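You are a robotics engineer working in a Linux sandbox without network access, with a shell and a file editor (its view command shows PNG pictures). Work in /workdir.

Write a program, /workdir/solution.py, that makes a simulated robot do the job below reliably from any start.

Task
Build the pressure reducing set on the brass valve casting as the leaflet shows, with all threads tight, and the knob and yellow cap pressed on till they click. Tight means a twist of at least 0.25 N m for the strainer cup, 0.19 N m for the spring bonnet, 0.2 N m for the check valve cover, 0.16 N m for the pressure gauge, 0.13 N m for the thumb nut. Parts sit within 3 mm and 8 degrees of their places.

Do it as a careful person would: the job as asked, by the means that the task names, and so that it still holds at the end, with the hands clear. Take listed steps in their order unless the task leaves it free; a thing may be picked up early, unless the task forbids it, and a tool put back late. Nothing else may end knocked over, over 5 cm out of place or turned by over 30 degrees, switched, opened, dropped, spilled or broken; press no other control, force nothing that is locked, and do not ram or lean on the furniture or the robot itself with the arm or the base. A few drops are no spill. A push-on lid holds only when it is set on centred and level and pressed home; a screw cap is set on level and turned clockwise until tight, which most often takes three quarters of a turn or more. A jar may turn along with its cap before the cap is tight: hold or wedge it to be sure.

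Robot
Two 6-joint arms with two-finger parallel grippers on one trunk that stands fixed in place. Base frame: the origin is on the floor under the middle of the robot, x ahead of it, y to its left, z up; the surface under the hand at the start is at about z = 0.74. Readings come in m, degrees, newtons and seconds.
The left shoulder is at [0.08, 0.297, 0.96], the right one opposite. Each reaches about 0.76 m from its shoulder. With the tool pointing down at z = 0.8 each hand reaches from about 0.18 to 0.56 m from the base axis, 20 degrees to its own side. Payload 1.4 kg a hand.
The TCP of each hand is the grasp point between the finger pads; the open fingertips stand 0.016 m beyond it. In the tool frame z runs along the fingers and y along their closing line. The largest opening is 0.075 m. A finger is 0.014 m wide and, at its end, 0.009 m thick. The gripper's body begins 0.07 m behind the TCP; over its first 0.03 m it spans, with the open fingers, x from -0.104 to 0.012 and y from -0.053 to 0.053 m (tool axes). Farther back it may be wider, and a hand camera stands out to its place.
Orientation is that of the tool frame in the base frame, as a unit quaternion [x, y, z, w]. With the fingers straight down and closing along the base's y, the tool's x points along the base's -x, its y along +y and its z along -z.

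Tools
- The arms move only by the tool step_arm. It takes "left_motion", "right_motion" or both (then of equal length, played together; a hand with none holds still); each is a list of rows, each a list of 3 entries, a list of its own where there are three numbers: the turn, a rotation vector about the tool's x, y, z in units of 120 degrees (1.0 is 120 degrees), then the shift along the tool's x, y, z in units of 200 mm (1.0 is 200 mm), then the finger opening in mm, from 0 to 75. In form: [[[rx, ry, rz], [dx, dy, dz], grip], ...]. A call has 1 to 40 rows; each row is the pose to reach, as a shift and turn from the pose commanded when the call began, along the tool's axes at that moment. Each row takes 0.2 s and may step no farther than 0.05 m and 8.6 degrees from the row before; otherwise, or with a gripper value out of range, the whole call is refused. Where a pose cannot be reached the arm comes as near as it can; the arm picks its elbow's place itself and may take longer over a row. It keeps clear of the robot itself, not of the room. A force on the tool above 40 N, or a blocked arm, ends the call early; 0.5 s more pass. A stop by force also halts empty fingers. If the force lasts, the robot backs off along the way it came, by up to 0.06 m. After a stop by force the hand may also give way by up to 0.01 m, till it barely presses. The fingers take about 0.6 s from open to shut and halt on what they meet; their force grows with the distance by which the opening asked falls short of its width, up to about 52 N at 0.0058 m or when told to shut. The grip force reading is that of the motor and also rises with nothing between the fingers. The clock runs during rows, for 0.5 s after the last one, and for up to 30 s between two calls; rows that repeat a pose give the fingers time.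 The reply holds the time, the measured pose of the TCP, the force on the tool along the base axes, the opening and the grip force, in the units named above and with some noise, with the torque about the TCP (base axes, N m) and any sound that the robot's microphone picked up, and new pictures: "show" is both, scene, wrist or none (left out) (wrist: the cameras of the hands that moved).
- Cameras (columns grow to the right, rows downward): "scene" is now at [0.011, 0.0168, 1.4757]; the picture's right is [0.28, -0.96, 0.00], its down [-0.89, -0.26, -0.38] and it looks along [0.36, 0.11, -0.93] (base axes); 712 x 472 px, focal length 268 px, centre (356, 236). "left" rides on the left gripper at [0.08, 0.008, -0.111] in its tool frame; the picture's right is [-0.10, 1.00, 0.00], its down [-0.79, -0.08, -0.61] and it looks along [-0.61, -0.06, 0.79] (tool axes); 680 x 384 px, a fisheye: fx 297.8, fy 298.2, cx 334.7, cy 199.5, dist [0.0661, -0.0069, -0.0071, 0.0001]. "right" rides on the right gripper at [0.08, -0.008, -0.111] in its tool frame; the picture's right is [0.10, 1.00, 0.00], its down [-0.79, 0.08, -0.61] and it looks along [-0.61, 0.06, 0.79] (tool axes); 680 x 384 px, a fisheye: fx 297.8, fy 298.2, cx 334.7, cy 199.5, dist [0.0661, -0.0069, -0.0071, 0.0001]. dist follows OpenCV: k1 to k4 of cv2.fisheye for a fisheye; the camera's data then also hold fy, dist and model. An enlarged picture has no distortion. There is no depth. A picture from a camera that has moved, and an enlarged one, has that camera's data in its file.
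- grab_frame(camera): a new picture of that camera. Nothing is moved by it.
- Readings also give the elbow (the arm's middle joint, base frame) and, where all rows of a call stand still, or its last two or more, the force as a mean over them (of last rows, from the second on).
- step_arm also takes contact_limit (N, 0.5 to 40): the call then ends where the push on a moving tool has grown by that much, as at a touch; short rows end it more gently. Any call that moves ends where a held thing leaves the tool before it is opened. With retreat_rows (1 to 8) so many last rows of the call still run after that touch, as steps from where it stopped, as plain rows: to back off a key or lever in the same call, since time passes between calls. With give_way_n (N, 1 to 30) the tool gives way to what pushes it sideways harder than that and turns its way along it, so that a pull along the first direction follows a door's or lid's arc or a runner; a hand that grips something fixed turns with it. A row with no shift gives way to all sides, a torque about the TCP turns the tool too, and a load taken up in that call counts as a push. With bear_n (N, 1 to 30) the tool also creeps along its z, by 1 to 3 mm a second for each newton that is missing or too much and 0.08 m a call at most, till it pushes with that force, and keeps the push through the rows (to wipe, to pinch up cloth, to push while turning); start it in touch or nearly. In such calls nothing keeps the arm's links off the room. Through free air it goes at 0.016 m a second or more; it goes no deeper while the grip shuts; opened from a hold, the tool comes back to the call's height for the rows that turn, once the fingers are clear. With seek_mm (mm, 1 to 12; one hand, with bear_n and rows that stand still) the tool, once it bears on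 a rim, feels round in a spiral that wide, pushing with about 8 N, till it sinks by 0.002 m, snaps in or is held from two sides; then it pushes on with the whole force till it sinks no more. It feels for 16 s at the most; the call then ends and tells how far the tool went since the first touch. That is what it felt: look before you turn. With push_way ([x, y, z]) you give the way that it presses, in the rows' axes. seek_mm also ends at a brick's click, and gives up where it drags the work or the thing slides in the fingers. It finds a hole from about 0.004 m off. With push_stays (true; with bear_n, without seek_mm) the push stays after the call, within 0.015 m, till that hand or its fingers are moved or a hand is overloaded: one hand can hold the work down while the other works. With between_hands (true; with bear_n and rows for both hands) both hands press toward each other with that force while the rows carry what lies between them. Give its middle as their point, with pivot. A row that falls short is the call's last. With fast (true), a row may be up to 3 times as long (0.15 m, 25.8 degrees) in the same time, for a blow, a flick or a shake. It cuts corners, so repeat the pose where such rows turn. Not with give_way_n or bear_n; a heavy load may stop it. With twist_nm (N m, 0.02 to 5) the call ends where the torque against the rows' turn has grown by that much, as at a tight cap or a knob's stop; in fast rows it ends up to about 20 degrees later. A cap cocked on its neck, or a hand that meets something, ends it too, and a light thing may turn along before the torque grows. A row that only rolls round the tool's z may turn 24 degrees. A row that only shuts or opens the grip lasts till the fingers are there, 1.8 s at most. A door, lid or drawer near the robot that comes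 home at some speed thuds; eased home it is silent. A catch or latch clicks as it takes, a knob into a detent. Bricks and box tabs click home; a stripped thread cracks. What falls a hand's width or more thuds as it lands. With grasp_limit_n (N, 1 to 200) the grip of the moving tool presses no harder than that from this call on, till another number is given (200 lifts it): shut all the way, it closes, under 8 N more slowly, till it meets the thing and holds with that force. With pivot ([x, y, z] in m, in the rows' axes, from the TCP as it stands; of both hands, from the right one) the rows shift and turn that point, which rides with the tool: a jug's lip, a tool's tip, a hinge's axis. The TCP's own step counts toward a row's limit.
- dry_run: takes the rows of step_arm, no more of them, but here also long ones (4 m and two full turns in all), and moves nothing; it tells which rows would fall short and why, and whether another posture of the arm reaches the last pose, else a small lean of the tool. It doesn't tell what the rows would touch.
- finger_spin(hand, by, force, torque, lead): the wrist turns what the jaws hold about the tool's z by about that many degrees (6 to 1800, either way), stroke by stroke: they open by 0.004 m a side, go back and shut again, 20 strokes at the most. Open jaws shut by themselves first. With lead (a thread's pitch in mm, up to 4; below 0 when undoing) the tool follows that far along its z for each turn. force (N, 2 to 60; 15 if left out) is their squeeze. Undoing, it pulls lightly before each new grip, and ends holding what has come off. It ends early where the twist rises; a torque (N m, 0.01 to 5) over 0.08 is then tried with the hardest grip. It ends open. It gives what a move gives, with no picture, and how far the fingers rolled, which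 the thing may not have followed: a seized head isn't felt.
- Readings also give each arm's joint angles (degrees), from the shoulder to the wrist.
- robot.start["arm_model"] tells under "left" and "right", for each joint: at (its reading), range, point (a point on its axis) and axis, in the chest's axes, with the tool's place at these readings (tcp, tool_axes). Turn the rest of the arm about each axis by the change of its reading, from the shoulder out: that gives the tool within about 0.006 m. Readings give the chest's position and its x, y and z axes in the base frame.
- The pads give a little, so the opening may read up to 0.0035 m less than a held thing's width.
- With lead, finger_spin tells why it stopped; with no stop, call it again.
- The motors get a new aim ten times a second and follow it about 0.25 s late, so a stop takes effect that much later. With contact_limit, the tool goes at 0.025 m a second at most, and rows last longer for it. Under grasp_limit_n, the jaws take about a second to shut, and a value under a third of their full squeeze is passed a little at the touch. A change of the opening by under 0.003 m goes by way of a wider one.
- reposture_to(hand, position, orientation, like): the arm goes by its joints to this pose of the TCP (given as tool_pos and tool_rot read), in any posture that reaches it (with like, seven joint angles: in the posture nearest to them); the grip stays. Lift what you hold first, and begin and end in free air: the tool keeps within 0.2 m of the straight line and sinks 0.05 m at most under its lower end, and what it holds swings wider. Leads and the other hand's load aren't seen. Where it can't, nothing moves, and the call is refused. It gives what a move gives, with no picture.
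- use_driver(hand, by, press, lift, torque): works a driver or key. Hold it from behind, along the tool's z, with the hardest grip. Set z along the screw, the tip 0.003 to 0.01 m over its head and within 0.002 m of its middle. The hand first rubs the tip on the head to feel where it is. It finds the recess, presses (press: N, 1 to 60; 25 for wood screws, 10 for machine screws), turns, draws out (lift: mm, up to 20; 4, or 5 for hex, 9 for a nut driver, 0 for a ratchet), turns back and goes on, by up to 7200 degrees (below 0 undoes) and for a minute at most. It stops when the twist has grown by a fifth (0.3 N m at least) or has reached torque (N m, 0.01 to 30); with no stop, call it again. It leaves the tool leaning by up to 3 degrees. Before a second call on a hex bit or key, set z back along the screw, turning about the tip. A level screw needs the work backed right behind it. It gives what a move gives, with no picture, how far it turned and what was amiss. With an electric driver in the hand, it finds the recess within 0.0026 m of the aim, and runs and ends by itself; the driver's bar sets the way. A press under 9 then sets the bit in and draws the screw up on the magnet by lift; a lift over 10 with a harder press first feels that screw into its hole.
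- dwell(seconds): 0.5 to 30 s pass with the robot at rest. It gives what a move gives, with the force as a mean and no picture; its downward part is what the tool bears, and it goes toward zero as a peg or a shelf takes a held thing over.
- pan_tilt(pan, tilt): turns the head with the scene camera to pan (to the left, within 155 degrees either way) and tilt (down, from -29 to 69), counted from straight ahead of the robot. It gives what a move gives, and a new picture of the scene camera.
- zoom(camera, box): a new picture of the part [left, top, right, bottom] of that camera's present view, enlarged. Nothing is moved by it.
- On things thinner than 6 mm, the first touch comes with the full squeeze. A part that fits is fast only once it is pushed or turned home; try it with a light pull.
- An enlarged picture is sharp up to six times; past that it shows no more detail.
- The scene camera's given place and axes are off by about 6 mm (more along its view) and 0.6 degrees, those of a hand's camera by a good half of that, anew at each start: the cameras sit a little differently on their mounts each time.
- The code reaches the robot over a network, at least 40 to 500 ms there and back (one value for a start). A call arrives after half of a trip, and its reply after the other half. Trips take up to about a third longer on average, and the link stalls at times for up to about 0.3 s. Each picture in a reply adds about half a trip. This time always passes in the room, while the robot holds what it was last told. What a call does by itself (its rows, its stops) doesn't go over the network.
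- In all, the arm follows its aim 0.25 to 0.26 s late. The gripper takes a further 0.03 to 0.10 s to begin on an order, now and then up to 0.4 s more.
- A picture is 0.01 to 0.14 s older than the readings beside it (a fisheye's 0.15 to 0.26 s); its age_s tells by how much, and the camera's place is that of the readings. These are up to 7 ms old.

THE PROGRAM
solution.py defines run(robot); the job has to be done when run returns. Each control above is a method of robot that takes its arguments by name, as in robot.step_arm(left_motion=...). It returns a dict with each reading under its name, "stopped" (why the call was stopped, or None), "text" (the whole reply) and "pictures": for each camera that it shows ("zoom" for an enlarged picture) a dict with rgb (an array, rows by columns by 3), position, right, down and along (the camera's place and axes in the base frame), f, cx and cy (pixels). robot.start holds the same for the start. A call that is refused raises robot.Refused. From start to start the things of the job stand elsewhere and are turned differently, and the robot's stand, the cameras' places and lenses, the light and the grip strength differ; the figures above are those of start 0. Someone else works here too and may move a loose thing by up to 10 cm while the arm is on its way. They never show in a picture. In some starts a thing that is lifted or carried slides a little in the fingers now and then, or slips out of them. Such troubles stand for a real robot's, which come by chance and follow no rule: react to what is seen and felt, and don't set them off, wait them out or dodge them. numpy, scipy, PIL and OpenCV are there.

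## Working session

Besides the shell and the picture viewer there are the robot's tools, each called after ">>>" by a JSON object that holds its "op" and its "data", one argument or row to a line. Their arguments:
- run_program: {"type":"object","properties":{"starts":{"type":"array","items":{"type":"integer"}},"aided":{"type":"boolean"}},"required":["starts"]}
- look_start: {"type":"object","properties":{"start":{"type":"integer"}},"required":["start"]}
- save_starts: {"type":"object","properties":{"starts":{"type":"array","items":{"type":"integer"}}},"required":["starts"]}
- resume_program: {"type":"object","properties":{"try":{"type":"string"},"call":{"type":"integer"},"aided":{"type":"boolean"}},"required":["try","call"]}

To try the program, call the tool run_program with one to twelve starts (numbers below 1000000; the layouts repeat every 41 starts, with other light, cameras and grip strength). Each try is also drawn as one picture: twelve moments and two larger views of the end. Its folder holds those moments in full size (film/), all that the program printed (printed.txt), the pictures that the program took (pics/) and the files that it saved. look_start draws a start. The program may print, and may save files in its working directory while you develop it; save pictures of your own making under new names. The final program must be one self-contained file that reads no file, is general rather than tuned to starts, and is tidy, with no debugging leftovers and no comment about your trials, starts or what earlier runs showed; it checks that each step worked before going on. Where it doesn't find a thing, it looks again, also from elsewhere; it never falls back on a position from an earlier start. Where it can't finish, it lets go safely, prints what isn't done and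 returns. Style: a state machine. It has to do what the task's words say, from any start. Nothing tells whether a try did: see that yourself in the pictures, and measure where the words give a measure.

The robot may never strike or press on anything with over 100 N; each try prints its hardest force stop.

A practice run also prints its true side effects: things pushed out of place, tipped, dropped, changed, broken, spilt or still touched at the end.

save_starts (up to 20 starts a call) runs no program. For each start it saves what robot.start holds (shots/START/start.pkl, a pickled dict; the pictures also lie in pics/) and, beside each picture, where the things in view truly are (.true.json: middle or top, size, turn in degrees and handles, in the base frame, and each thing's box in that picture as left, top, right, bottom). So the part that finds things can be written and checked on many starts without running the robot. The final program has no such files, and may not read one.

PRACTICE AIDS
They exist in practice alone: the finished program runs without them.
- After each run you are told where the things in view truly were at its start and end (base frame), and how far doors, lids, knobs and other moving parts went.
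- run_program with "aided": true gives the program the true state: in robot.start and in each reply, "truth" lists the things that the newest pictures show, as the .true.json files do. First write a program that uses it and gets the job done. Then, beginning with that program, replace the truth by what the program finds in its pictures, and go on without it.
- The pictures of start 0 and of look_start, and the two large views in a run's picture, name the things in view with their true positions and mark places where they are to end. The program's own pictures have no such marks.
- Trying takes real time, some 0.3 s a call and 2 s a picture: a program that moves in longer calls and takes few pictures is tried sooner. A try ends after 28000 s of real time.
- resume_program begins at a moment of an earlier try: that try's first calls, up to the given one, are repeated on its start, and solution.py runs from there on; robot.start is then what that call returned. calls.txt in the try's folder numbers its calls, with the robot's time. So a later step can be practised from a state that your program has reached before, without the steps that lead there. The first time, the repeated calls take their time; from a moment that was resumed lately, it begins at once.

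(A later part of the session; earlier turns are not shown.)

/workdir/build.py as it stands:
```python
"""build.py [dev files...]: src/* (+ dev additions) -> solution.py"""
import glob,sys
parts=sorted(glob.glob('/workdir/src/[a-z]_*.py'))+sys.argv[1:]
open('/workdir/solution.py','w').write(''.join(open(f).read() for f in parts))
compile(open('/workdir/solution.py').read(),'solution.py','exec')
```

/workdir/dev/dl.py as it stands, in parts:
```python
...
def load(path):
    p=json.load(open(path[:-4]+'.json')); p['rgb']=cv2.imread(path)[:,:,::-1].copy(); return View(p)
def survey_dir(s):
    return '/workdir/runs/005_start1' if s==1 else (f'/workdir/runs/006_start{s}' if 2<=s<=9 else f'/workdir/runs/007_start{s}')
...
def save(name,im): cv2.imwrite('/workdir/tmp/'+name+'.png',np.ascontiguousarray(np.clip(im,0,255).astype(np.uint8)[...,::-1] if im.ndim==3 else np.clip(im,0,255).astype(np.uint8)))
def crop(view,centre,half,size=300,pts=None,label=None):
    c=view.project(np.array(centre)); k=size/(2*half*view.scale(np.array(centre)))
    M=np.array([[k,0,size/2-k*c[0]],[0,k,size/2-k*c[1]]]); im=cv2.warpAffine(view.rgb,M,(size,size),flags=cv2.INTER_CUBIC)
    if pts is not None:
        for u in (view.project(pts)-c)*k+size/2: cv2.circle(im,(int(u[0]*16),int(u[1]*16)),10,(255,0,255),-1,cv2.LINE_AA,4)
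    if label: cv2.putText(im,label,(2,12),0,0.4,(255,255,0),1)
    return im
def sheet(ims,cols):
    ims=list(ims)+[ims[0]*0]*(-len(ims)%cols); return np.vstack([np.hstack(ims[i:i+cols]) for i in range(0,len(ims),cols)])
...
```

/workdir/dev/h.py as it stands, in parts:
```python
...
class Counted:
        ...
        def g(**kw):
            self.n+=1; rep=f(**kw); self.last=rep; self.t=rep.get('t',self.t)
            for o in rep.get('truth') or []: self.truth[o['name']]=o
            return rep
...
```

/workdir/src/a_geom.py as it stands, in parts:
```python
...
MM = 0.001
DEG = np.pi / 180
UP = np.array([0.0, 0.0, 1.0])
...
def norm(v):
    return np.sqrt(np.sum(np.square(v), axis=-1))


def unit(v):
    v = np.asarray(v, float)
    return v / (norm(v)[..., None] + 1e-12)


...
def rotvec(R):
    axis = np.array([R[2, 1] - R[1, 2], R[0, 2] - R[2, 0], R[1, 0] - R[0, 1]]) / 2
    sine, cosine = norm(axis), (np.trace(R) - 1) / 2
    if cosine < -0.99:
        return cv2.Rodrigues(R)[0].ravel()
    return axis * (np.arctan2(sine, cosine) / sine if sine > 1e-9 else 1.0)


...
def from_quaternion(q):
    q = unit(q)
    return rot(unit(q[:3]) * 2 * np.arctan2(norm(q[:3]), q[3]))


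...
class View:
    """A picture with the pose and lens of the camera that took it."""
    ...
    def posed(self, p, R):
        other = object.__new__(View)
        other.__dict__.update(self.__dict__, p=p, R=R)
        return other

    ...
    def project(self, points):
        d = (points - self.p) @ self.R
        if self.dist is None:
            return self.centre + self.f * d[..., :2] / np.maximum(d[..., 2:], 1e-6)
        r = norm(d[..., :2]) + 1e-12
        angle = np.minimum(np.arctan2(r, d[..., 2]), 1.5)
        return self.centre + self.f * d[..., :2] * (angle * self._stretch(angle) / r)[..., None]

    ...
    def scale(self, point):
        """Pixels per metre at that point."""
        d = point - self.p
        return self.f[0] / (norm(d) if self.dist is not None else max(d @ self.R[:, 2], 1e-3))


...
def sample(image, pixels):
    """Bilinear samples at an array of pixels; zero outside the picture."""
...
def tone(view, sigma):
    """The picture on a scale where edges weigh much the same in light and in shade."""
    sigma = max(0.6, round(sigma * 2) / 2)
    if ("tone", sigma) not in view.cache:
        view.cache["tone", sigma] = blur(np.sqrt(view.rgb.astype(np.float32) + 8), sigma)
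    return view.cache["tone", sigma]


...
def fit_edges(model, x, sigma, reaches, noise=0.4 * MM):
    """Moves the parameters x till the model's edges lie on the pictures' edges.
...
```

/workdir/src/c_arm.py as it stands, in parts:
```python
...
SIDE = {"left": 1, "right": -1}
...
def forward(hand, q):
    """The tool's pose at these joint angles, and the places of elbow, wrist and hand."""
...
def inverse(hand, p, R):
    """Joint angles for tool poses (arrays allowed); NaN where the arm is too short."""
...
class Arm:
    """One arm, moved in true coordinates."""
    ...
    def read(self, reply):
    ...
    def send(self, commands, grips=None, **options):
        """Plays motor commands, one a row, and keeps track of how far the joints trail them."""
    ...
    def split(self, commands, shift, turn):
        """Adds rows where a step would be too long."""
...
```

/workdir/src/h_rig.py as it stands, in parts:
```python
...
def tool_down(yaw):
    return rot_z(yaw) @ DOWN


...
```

View /workdir/tmp/fric.png

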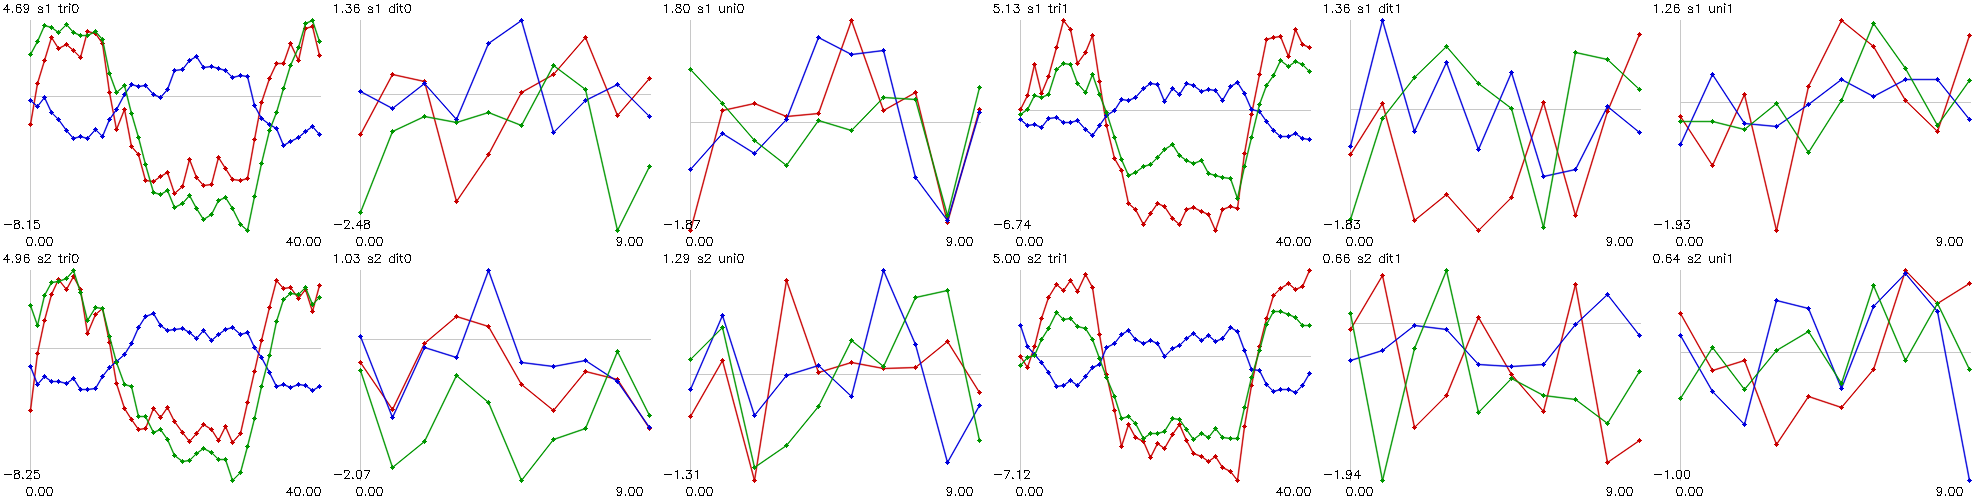

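```bash
cd /workdir && cat > dev/x_fric2.py <<'EOF'
def run(robot):
    robot=Counted(robot); arm=Arm(robot,'right'); L={}
    F=np.array([0.22,0.55,0.35,0.38,0.36,0.3])*DEG
    def go(p,R,delta,gain=1):
        d=(inverse('right',p,R)-arm.q)
        lag=arm.lag+(np.sign(d)*F-arm.lag)*(1-np.exp(-np.abs(d)/delta))
        arm.send(arm.split([arm.q+gain*d+lag],0.045,8*DEG))
        pp,RR,_=forward('right',arm.q); return np.r_[(pp-p)*1000,rotvec(RR@R.T)/DEG]
    rng=np.random.default_rng(0)
    for i in range(8):
        p=np.array([rng.uniform(.3,.48),rng.uniform(-.35,-.1),0.87]); R=tool_down(rng.uniform(-1,1))
        for name,delta in (('int',1e3),('d1.5',1.5*DEG),('d0.5',0.5*DEG)):
            go(p+rng.normal(size=3)*0.02+[0,0,0.06],R,0.5*DEG)
            E=[go(p+UP*0.016,R,0.5*DEG)]
            for z in (12,9,6,3,0,0,0): E.append(go(p+UP*z*MM,R,delta))
            L.setdefault(name,[]).append(E)
    for k,v in L.items():
        v=np.array(v); print(k,'xy',np.sqrt((v[...,:2]**2).sum(-1).mean(0)),'z',np.sqrt((v[...,2]**2).mean(0)),'rot',np.sqrt((v[...,3:]**2).sum(-1).mean()))
    pickle.dump(L,open('L.pkl','wb')); print(robot.n,robot.t)
EOF
python3 build.py dev/h.py dev/x_fric2.py
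```

```text
(no output)
```

>>> {"op": "run_program", "data": {
  "starts": [1,3]
}}

```text
start 1: the program ran to its end; ended at 196 s after 216 calls; force stops 0; side effects: none; picture: runs/011_start1/film.png
truly, at the start (base frame, m): valve casting middle [0.465, -0.198, 0.773], turned 86.0 degrees; strainer mesh middle [0.552, 0.32, 0.794], turned -90.0 degrees; cup seal middle [0.414, 0.32, 0.766], turned -90.0 degrees; reducer cartridge middle [0.48, 0.389, 0.757], turned 51.0 degrees; diaphragm middle [0.414, 0.25, 0.771], turned -90.0 degrees; slip ring middle [0.372, 0.4, 0.745], turned -157.0 degrees; coil spring middle [0.339, 0.325, 0.774], turned -102.0 degrees; spring plate middle [0.363, 0.013, 0.763], turned -54.0 degrees; check valve middle [0.387, 0.182, 0.772], turned -28.0 degrees; fibre washer middle [0.414, 0.11, 0.766], turned -90.0 degrees; stop lever middle [0.35, 0.224, 0.766], turned -90.0 degrees; strainer cup middle [0.541, 0.098, 0.785], turned 9.0 degrees; spring bonnet middle [0.58, 0.261, 0.791], turned 46.0 degrees; setting knob middle [0.538, 0.394, 0.749], turned 76.0 degrees; check valve cover middle [0.352, -0.162, 0.753], turned 94.0 degrees; test point cap middle [0.3, 0.236, 0.748], turned 105.0 degrees
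truly, at the end (base frame, m): valve casting middle [0.465, -0.198, 0.773], turned 86.0 degrees; strainer mesh middle [0.552, 0.32, 0.794], turned -90.0 degrees; cup seal middle [0.414, 0.32, 0.766], turned -90.0 degrees; reducer cartridge middle [0.48, 0.389, 0.757], turned 51.0 degrees; diaphragm middle [0.414, 0.25, 0.771], turned -90.0 degrees; slip ring middle [0.372, 0.4, 0.745], turned -157.0 degrees; coil spring middle [0.339, 0.325, 0.774], turned -102.0 degrees; spring plate middle [0.363, 0.013, 0.763], turned -54.0 degrees; check valve middle [0.387, 0.182, 0.772], turned -28.0 degrees; fibre washer middle [0.414, 0.11, 0.766], turned -90.0 degrees; stop lever middle [0.35, 0.224, 0.766], turned -90.0 degrees; strainer cup middle [0.541, 0.098, 0.785], turned 9.0 degrees; spring bonnet middle [0.58, 0.261, 0.791], turned 46.0 degrees; setting knob middle [0.538, 0.394, 0.749], turned 76.0 degrees; check valve cover middle [0.352, -0.162, 0.753], turned 94.0 degrees; test point cap middle [0.3, 0.236, 0.748], turned 105.0 degrees
int xy [2.09 1.76 1.34 2.03 0.9  0.76 0.8  1.23] z [2.12 1.46 1.9  2.58 1.79 1.64 1.03 1.6 ] rot 0.37818136100075495
d1.5 xy [2.52 2.41 1.46 1.37 0.9  0.59 0.87 0.92] z [1.76 1.32 1.01 2.03 1.57 1.26 1.57 1.55] rot 0.34209150230191454
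d0.5 xy [1.74 1.17 0.92 0.9  0.64 1.04 1.11 1.47] z [1.67 1.72 1.19 1.54 0.61 1.03 1.23 1.33] rot 0.29189144467621236
216 196.3

start 3: the program ran to its end; ended at 209 s after 216 calls; force stops 0; side effects: none; picture: runs/011_start3/film.png
truly, at the start (base frame, m): valve casting middle [0.264, -0.196, 0.773], turned -83.0 degrees; strainer mesh middle [0.452, 0.37, 0.794], turned -90.0 degrees; cup seal middle [0.314, 0.37, 0.766], turned -90.0 degrees; reducer cartridge middle [0.205, 0.257, 0.757], turned 48.0 degrees; diaphragm middle [0.314, 0.3, 0.771], turned -90.0 degrees; slip ring middle [0.523, 0.28, 0.745], turned 60.0 degrees; coil spring middle [0.458, -0.102, 0.76], turned -147.0 degrees; spring plate middle [0.437, 0.122, 0.763], turned -112.0 degrees; check valve middle [0.181, 0.297, 0.75], turned 90.0 degrees; fibre washer middle [0.314, 0.16, 0.766], turned -90.0 degrees; stop lever middle [0.25, 0.274, 0.766], turned -90.0 degrees; strainer cup middle [0.522, 0.34, 0.771], turned 95.0 degrees; spring bonnet middle [0.45, 0.203, 0.791], turned 97.0 degrees; setting knob middle [0.301, 0.066, 0.763], turned 133.0 degrees; check valve cover middle [0.349, 0.237, 0.767], turned 169.0 degrees; test point cap middle [0.211, 0.112, 0.748], turned -20.0 degrees
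truly, at the end (base frame, m): valve casting middle [0.264, -0.196, 0.773], turned -83.0 degrees; strainer mesh middle [0.452, 0.37, 0.794], turned -90.0 degrees; cup seal middle [0.314, 0.37, 0.766], turned -90.0 degrees; reducer cartridge middle [0.205, 0.257, 0.757], turned 48.0 degrees; diaphragm middle [0.314, 0.3, 0.771], turned -90.0 degrees; slip ring middle [0.523, 0.28, 0.745], turned 60.0 degrees; coil spring middle [0.458, -0.102, 0.76], turned -147.0 degrees; spring plate middle [0.437, 0.122, 0.763], turned -112.0 degrees; check valve middle [0.181, 0.297, 0.75], turned 90.0 degrees; fibre washer middle [0.314, 0.16, 0.766], turned -90.0 degrees; stop lever middle [0.25, 0.274, 0.766], turned -90.0 degrees; strainer cup middle [0.522, 0.34, 0.771], turned 95.0 degrees; spring bonnet middle [0.45, 0.203, 0.791], turned 97.0 degrees; setting knob middle [0.301, 0.066, 0.763], turned 133.0 degrees; check valve cover middle [0.349, 0.237, 0.767], turned 169.0 degrees; test point cap middle [0.211, 0.112, 0.748], turned -20.0 degrees
int xy [0.89 1.02 0.87 0.88 0.72 0.7  0.68 0.75] z [1.48 1.21 1.2  1.97 1.83 0.93 0.97 1.12] rot 0.35182701738837774
d1.5 xy [0.95 1.7  0.84 1.65 0.64 0.79 0.79 0.49] z [1.65 1.18 1.23 2.   1.22 0.78 0.82 1.09] rot 0.33789221008676124
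d0.5 xy [1.72 1.   1.21 0.73 0.68 0.52 0.69 1.25] z [1.47 1.28 1.36 1.71 1.56 1.08 0.69 1.38] rot 0.27803614309200925
216 208.7
```

```bash
cd /workdir && ls runs/007_start10/pics | tr '\n' ' ' | cut -c1-900; python3 - <<'EOF'
exec(open('/workdir/dev/dl.py').read())
ims=[]
for s in (10,11):
    fs=sorted(glob.glob(survey_dir(s)+'/pics/*zoom.png'))[12:]
    for f in fs: ims.append(load(f).rgb)
print([i.shape for i in ims]); save('tips',(255*(sheet(ims,2)/255.)**0.6))
L=pickle.load(open(survey_dir(10)+'/log.pkl','rb')); print(type(L),len(L)); print({k:(v if k!='pictures' else list(v)) for k,v in L[-1].items()} if isinstance(L[-1],dict) else str(L[-1])[:600])
EOF
```

```text
000_left.json 000_left.png 000_right.json 000_right.png 000_scene.json 000_scene.png 003_scene.json 003_scene.png 004_zoom.json 004_zoom.png 005_zoom.json 005_zoom.png 006_zoom.json 006_zoom.png 007_zoom.json 007_zoom.png 008_zoom.json 008_zoom.png 009_zoom.json 009_zoom.png 010_zoom.json 010_zoom.png 011_zoom.json 011_zoom.png 012_zoom.json 012_zoom.png 013_zoom.json 013_zoom.png 014_zoom.json 014_zoom.png 015_zoom.json 015_zoom.png 018_right.json 018_right.png 019_zoom.json 019_zoom.png 020_right.json 020_right.png 021_right.json 021_right.png 023_right.json 023_right.png 024_right.json 024_right.png 025_right.json 025_right.png 029_left.json 029_left.png 030_zoom.json 030_zoom.png 032_left.json 032_left.png 033_left.json 033_left.png 035_left.json 035_left.png 036_left.json 036_left.png 037_left.json 037_left.png 
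[(680, 680, 3), (680, 680, 3), (680, 680, 3), (680, 680, 3)]
<class 'tuple'> 2
[('reposture_to', {'hand': 'right', 'position': [0.1, -0.6, 1.0], 'orientation': [0, 1, 0, 0]}, {'stopped': None, 'text': 't: 2.0\nleft_tool_pos: [0.2748, 0.4446, 0.9726]\nleft_tool_rot: [-0.002, 1.0, 0.006, 0.001]\nleft_contact_force: [-1.2, -0.7, -0.1]\nleft_torque: [0.0, -0.02, 0.01]\nleft_grip_width: 0.0752\nleft_grasp_force: 0.2\nleft_joint angles: [-28.9, 5.0, 0.0, 101.1, 73.6, 90.6, -28.7]\nleft_elbow: [0.099, 0.3205, 1.2255]\nright_tool_pos: [0.1002, -0.6019, 0.9943]\nright_tool_rot: [0.0, 1.0, 0.004, -0.006]\nright_contact_force: [0.9, -2.4, -0.9]\nright_torque: [-0.09, 0.03, -0.05]\n
```

View /workdir/tmp/tips.png

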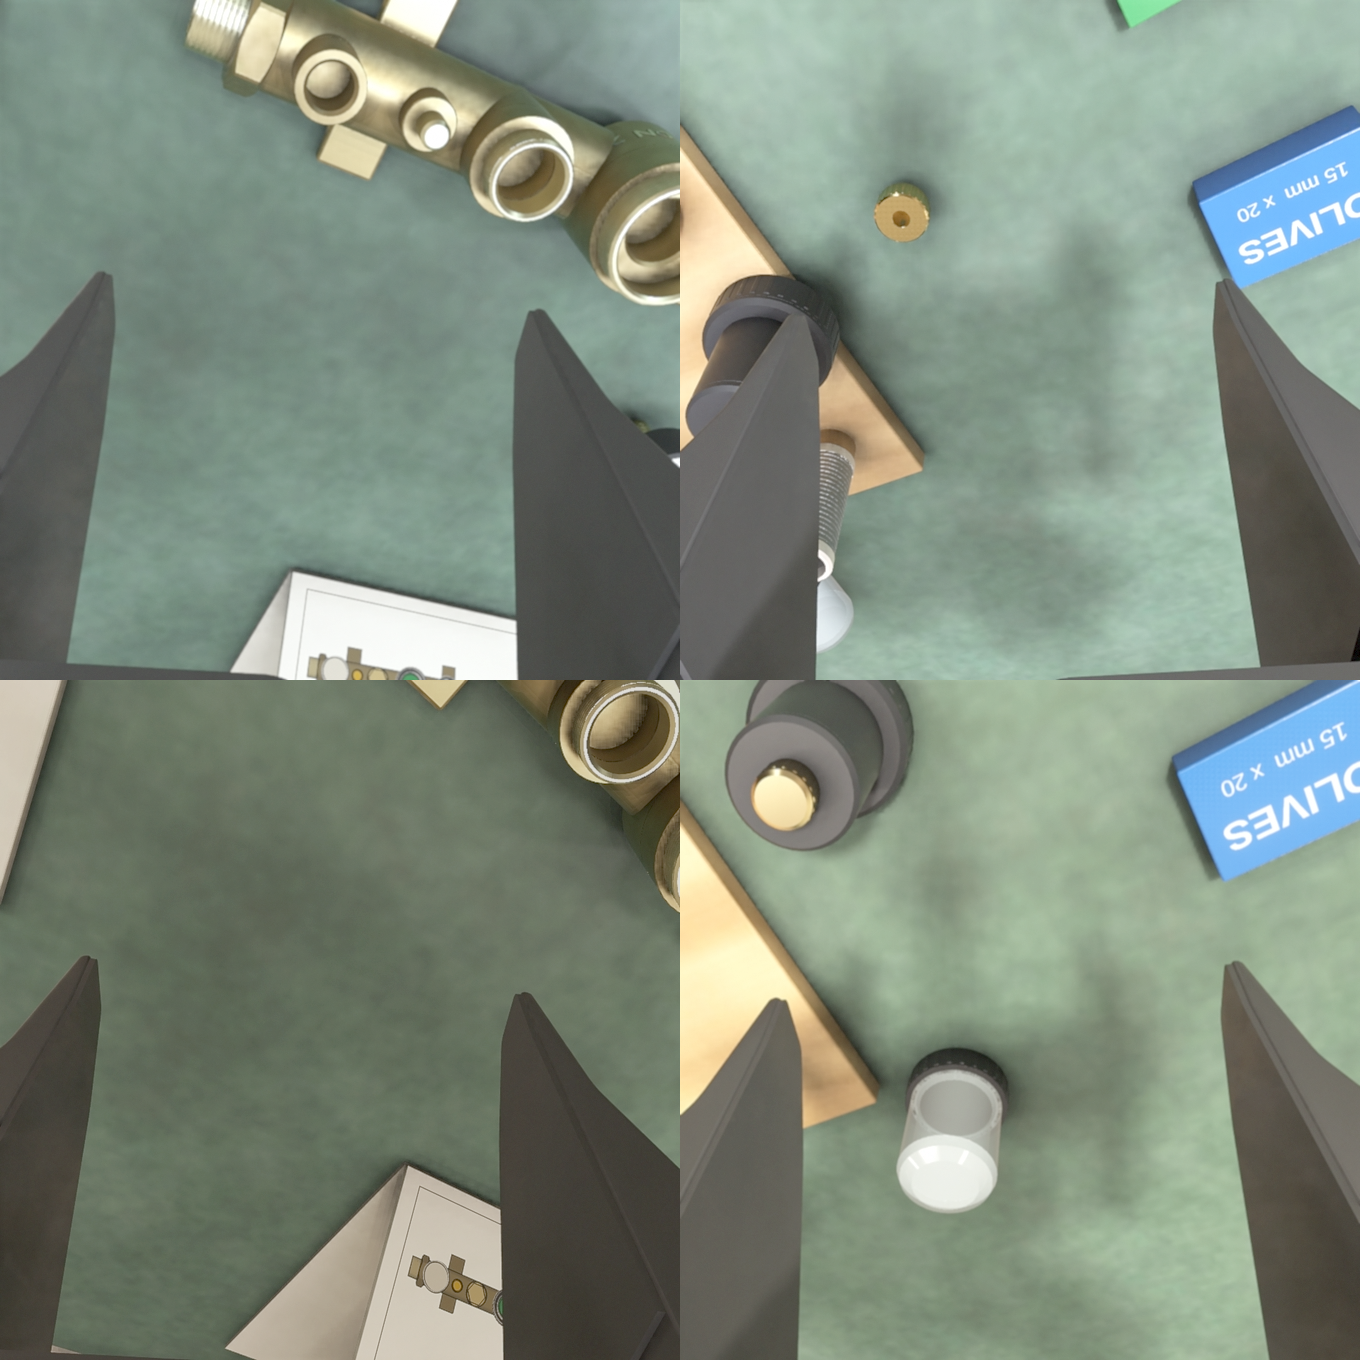

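```bash
cd /workdir && cat > dev/t8.py <<'EOF'
exec(open('/workdir/dev/dl.py').read())
data=[]
for s in [0]+list(range(2,20)):
    st=pickle.load(open(f'/workdir/shots/{s}/start.pkl','rb'))
    fs=sorted(glob.glob(survey_dir(s)+'/pics/*zoom.png'))[12:]
    for f,hand in zip(fs,('right','left')):
        n=int(f.split('/')[-1][:3]); ws=[g for g in sorted(glob.glob(survey_dir(s)+f'/pics/*_{hand}.png')) if int(g.split('/')[-1][:3])<n]
        w=load(ws[-1]); z=load(f); c=View(st['pictures'][hand]); R=from_quaternion(st[hand+'_tool_rot']); p=np.array(st[hand+'_tool_pos'])
        mp,mR=R.T@(c.p-p),R.T@c.R
        data.append((s,hand,z.posed(mp,mR@w.R.T@z.R),st[hand+'_grip_width']))
print(len(data),data[0][2].p*1000,data[1][2].p*1000,[d[3] for d in data[:6]])
# polyline: outer-front(z=-5), outer-front tip, inner-front tip, inner-back tip, slope end
def poly(m): return np.array([[6,m[0],m[1]-18],[6,m[2],m[1]],[6,m[6],m[1]],[m[3],m[7],m[1]],[m[4],m[5],m[1]-18]])*MM
def pts(m,sg):
    P=poly(m); out=[];tan=[]
    for a,b,n in zip(P,P[1:],(14,3,14,14)):
        t=np.linspace(0.12,0.88,n) if n>3 else np.linspace(0.35,0.65,n); out.append(a+t[:,None]*(b-a)); tan.append(np.tile(unit(b-a),(n,1)))
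    return (np.concatenate(out)+[0,0.0375,0])*[1,sg,1],np.concatenate(tan)*[1,sg,1]
def both(m): a,b=pts(m,1),pts(m,-1); return np.r_[a[0],b[0]],np.r_[a[1],b[1]]
m=np.array([7.,13,3,-7,-25,0.5,0,0])
def coarse(v,m):
    P,T=both(m); px=v.project(P); nr=unit(v.project(P+1e-4*T)-px)[:,::-1]*[1,-1]; im=tone(v,2.0)
    d=np.stack(np.meshgrid(np.arange(-50,51,2),np.arange(-50,51,2)),-1).reshape(-1,1,2)
    sc=np.minimum(norm(sample(im,px+d+2*nr)-sample(im,px+d-2*nr)),1.5).mean(1); b=d[sc.argmax(),0]
    return -v.R[:,:2]@b/v.scale(P.mean(0))
X=[coarse(d[2],m) for d in data]
for it in range(4):
    P,T=both(m); sh=[]
    for i,d in enumerate(data):
        v=d[2]; X[i],share,sd=fit_edges(lambda x:[(lambda x:(v.posed(v.p+x,v.R),P),T,None)],X[i],[0.004]*3,np.array([2,1,0.6,0.4])*MM); sh.append(share)
    X=np.array(X); print('shift mean',X.mean(0)*1000,'sd',X.std(0)*1000,'share',np.mean(sh),np.min(sh),'L/R',X[0::2].mean(0)*1000,X[1::2].mean(0)*1000,sd*1000)
    def model(x): return [(lambda x,v=d[2],s=s:(v.posed(v.p+s,v.R),both(x/MM)[0]),T,None) for d,s in zip(data,X)]
    x,share,sd=fit_edges(model,m*MM,np.array([3,3,3,3,3,0.01,0.01,0.01])*MM,np.array([1,0.6,0.4])*MM); m=x/MM; print(m,share)
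P,T=both(m)
save('tips',sheet([crop(d[2].posed(d[2].p+s,d[2].R),[0,sg*0.04,0.004],0.016,330,P) for d,s in list(zip(data,X))[:6] for sg in (-1,1)],6))
EOF
python3 dev/t8.py
```

```text
38 [  81.18   -9.43 -110.92] [  79.06    7.66 -110.87] [0.0749, 0.0749, 0.0754, 0.0749, 0.0748, 0.075]
shift mean [ 0.29  0.33 -1.  ] sd [2.38 2.36 2.38] share 0.48055292640458436 0.281610634631751 L/R [ 0.19  0.81 -1.34] [ 0.39 -0.14 -0.66] [0.19 0.08 0.27]
[  6.53  13.04   3.33  -4.45 -22.79   0.5   -0.    -0.  ] 0.6231455292166924
shift mean [ 0.51  0.32 -1.75] sd [2.46 2.4  3.14] share 0.7714730277749141 0.3441494061477052 L/R [ 0.36  0.85 -1.99] [ 0.67 -0.2  -1.5 ] [0.14 0.07 0.26]
[  6.5   13.07   3.33  -4.48 -22.68   0.5    0.     0.  ] 0.7749317768527098
shift mean [ 0.56  0.33 -1.74] sd [2.43 2.4  3.16] share 0.7890623786061813 0.36253090961982043 L/R [ 0.36  0.85 -2.04] [ 0.75 -0.18 -1.44] [0.14 0.07 0.26]
[  6.49  13.08   3.32  -4.48 -22.67   0.5    0.     0.  ] 0.79030204287245
shift mean [ 0.56  0.34 -1.76] sd [2.43 2.4  3.17] share 0.7909011466282856 0.38376113620248714 L/R [ 0.36  0.85 -2.07] [ 0.75 -0.18 -1.44] [0.13 0.07 0.26]
[  6.48  13.09   3.31  -4.48 -22.66   0.5    0.     0.  ] 0.7913174572233741
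```

View /workdir/tmp/tips.png

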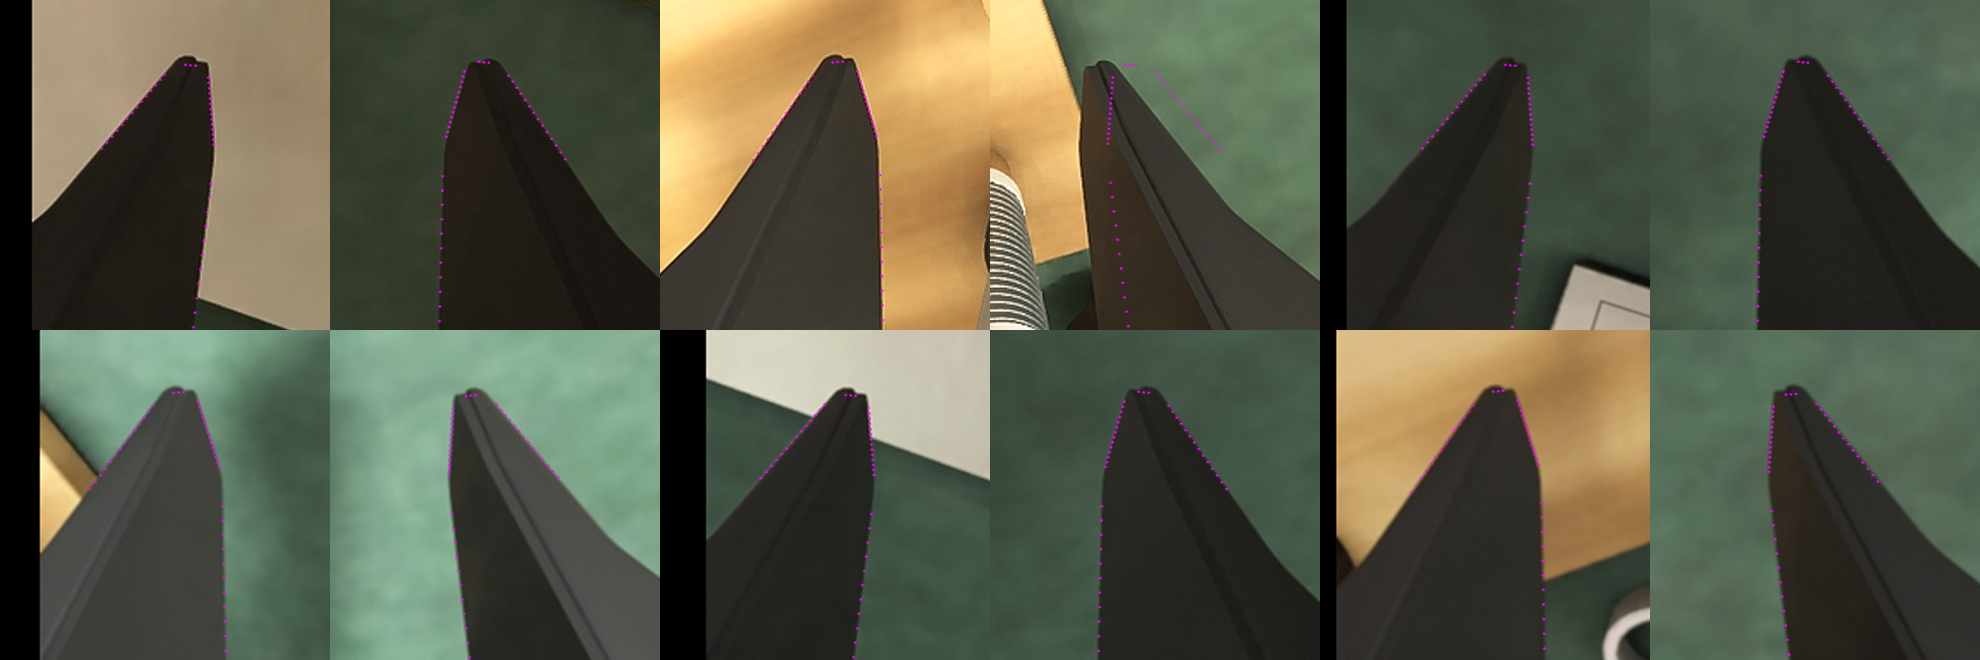

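```bash
cd /workdir && python3 - <<'EOF'
exec(open('/workdir/dev/dl.py').read())
for s in range(0,6):
    st=pickle.load(open(f'/workdir/shots/{s}/start.pkl','rb'))
    o=[]
    for hand in SIDE:
        c=View(st['pictures'][hand]); R=from_quaternion(st[hand+'_tool_rot']); p=np.array(st[hand+'_tool_pos'])
        o+=[R.T@(c.p-p)*1000,rotvec(R.T@c.R)/DEG,c.f,c.centre]
    print(s,*o)
L=pickle.load(open(survey_dir(10)+'/log.pkl','rb'))
print(type(L[0]),len(L[0]))
last=None
for name,kw,rep in L[1]:
    if 'right_tool_pos' in rep: last=rep
    for k,c in (rep.get('pictures') or {}).items():
        if k=='right':
            R=from_quaternion(last['right_tool_rot']); p=np.array(last['right_tool_pos']); print(name,R.T@(np.array(c['position'])-p)*1000,last['right_tool_rot'])
EOF
```

```text
0 [  79.06    7.66 -110.87] [-28.28 -31.49  91.79] [297.8 298.2] [334.7 199.5] [  81.18   -9.43 -110.92] [-30.5  -27.81  81.22] [297.8 298.2] [334.7 199.5]
1 [  79.83    8.57 -110.51] [-28.49 -31.3   91.86] [297.8 298.2] [334.7 199.5] [  79.65   -9.28 -111.14] [-30.56 -27.67  81.14] [297.8 298.2] [334.7 199.5]
2 [  81.42    7.86 -110.69] [-28.45 -31.33  91.82] [297.8 298.2] [334.7 199.5] [  79.67   -7.05 -110.88] [-30.54 -27.68  81.15] [297.8 298.2] [334.7 199.5]
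3 [  79.58    7.64 -110.61] [-28.43 -31.57  91.76] [297.8 298.2] [334.7 199.5] [  81.88   -9.   -111.13] [-30.66 -27.88  81.1 ] [297.8 298.2] [334.7 199.5]
4 [  80.71    9.13 -110.69] [-28.49 -31.37  91.75] [297.8 298.2] [334.7 199.5] [  78.79   -8.4  -110.99] [-30.63 -27.84  81.12] [297.8 298.2] [334.7 199.5]
5 [  79.39    7.82 -110.37] [-28.55 -31.36  91.86] [297.8 298.2] [334.7 199.5] [  80.87   -8.97 -110.89] [-30.52 -27.81  81.16] [297.8 298.2] [334.7 199.5]
<class 'dict'> 2
step_arm [  78.97   -8.52 -111.08] [-0.174, 0.985, 0.003, -0.003]
step_arm [  79.54   -7.18 -110.93] [0.498, 0.867, -0.002, -0.007]
step_arm [  80.1    -9.32 -111.04] [-0.57, 0.822, -0.004, -0.002]
step_arm [  79.35   -7.58 -110.31] [-0.008, 0.967, 0.002, 0.256]
step_arm [  78.87   -8.13 -111.  ] [0.005, 0.978, -0.209, 0.01]
step_arm [  79.74   -8.83 -111.2 ] [-0.378, 0.926, -0.01, -0.004]
```

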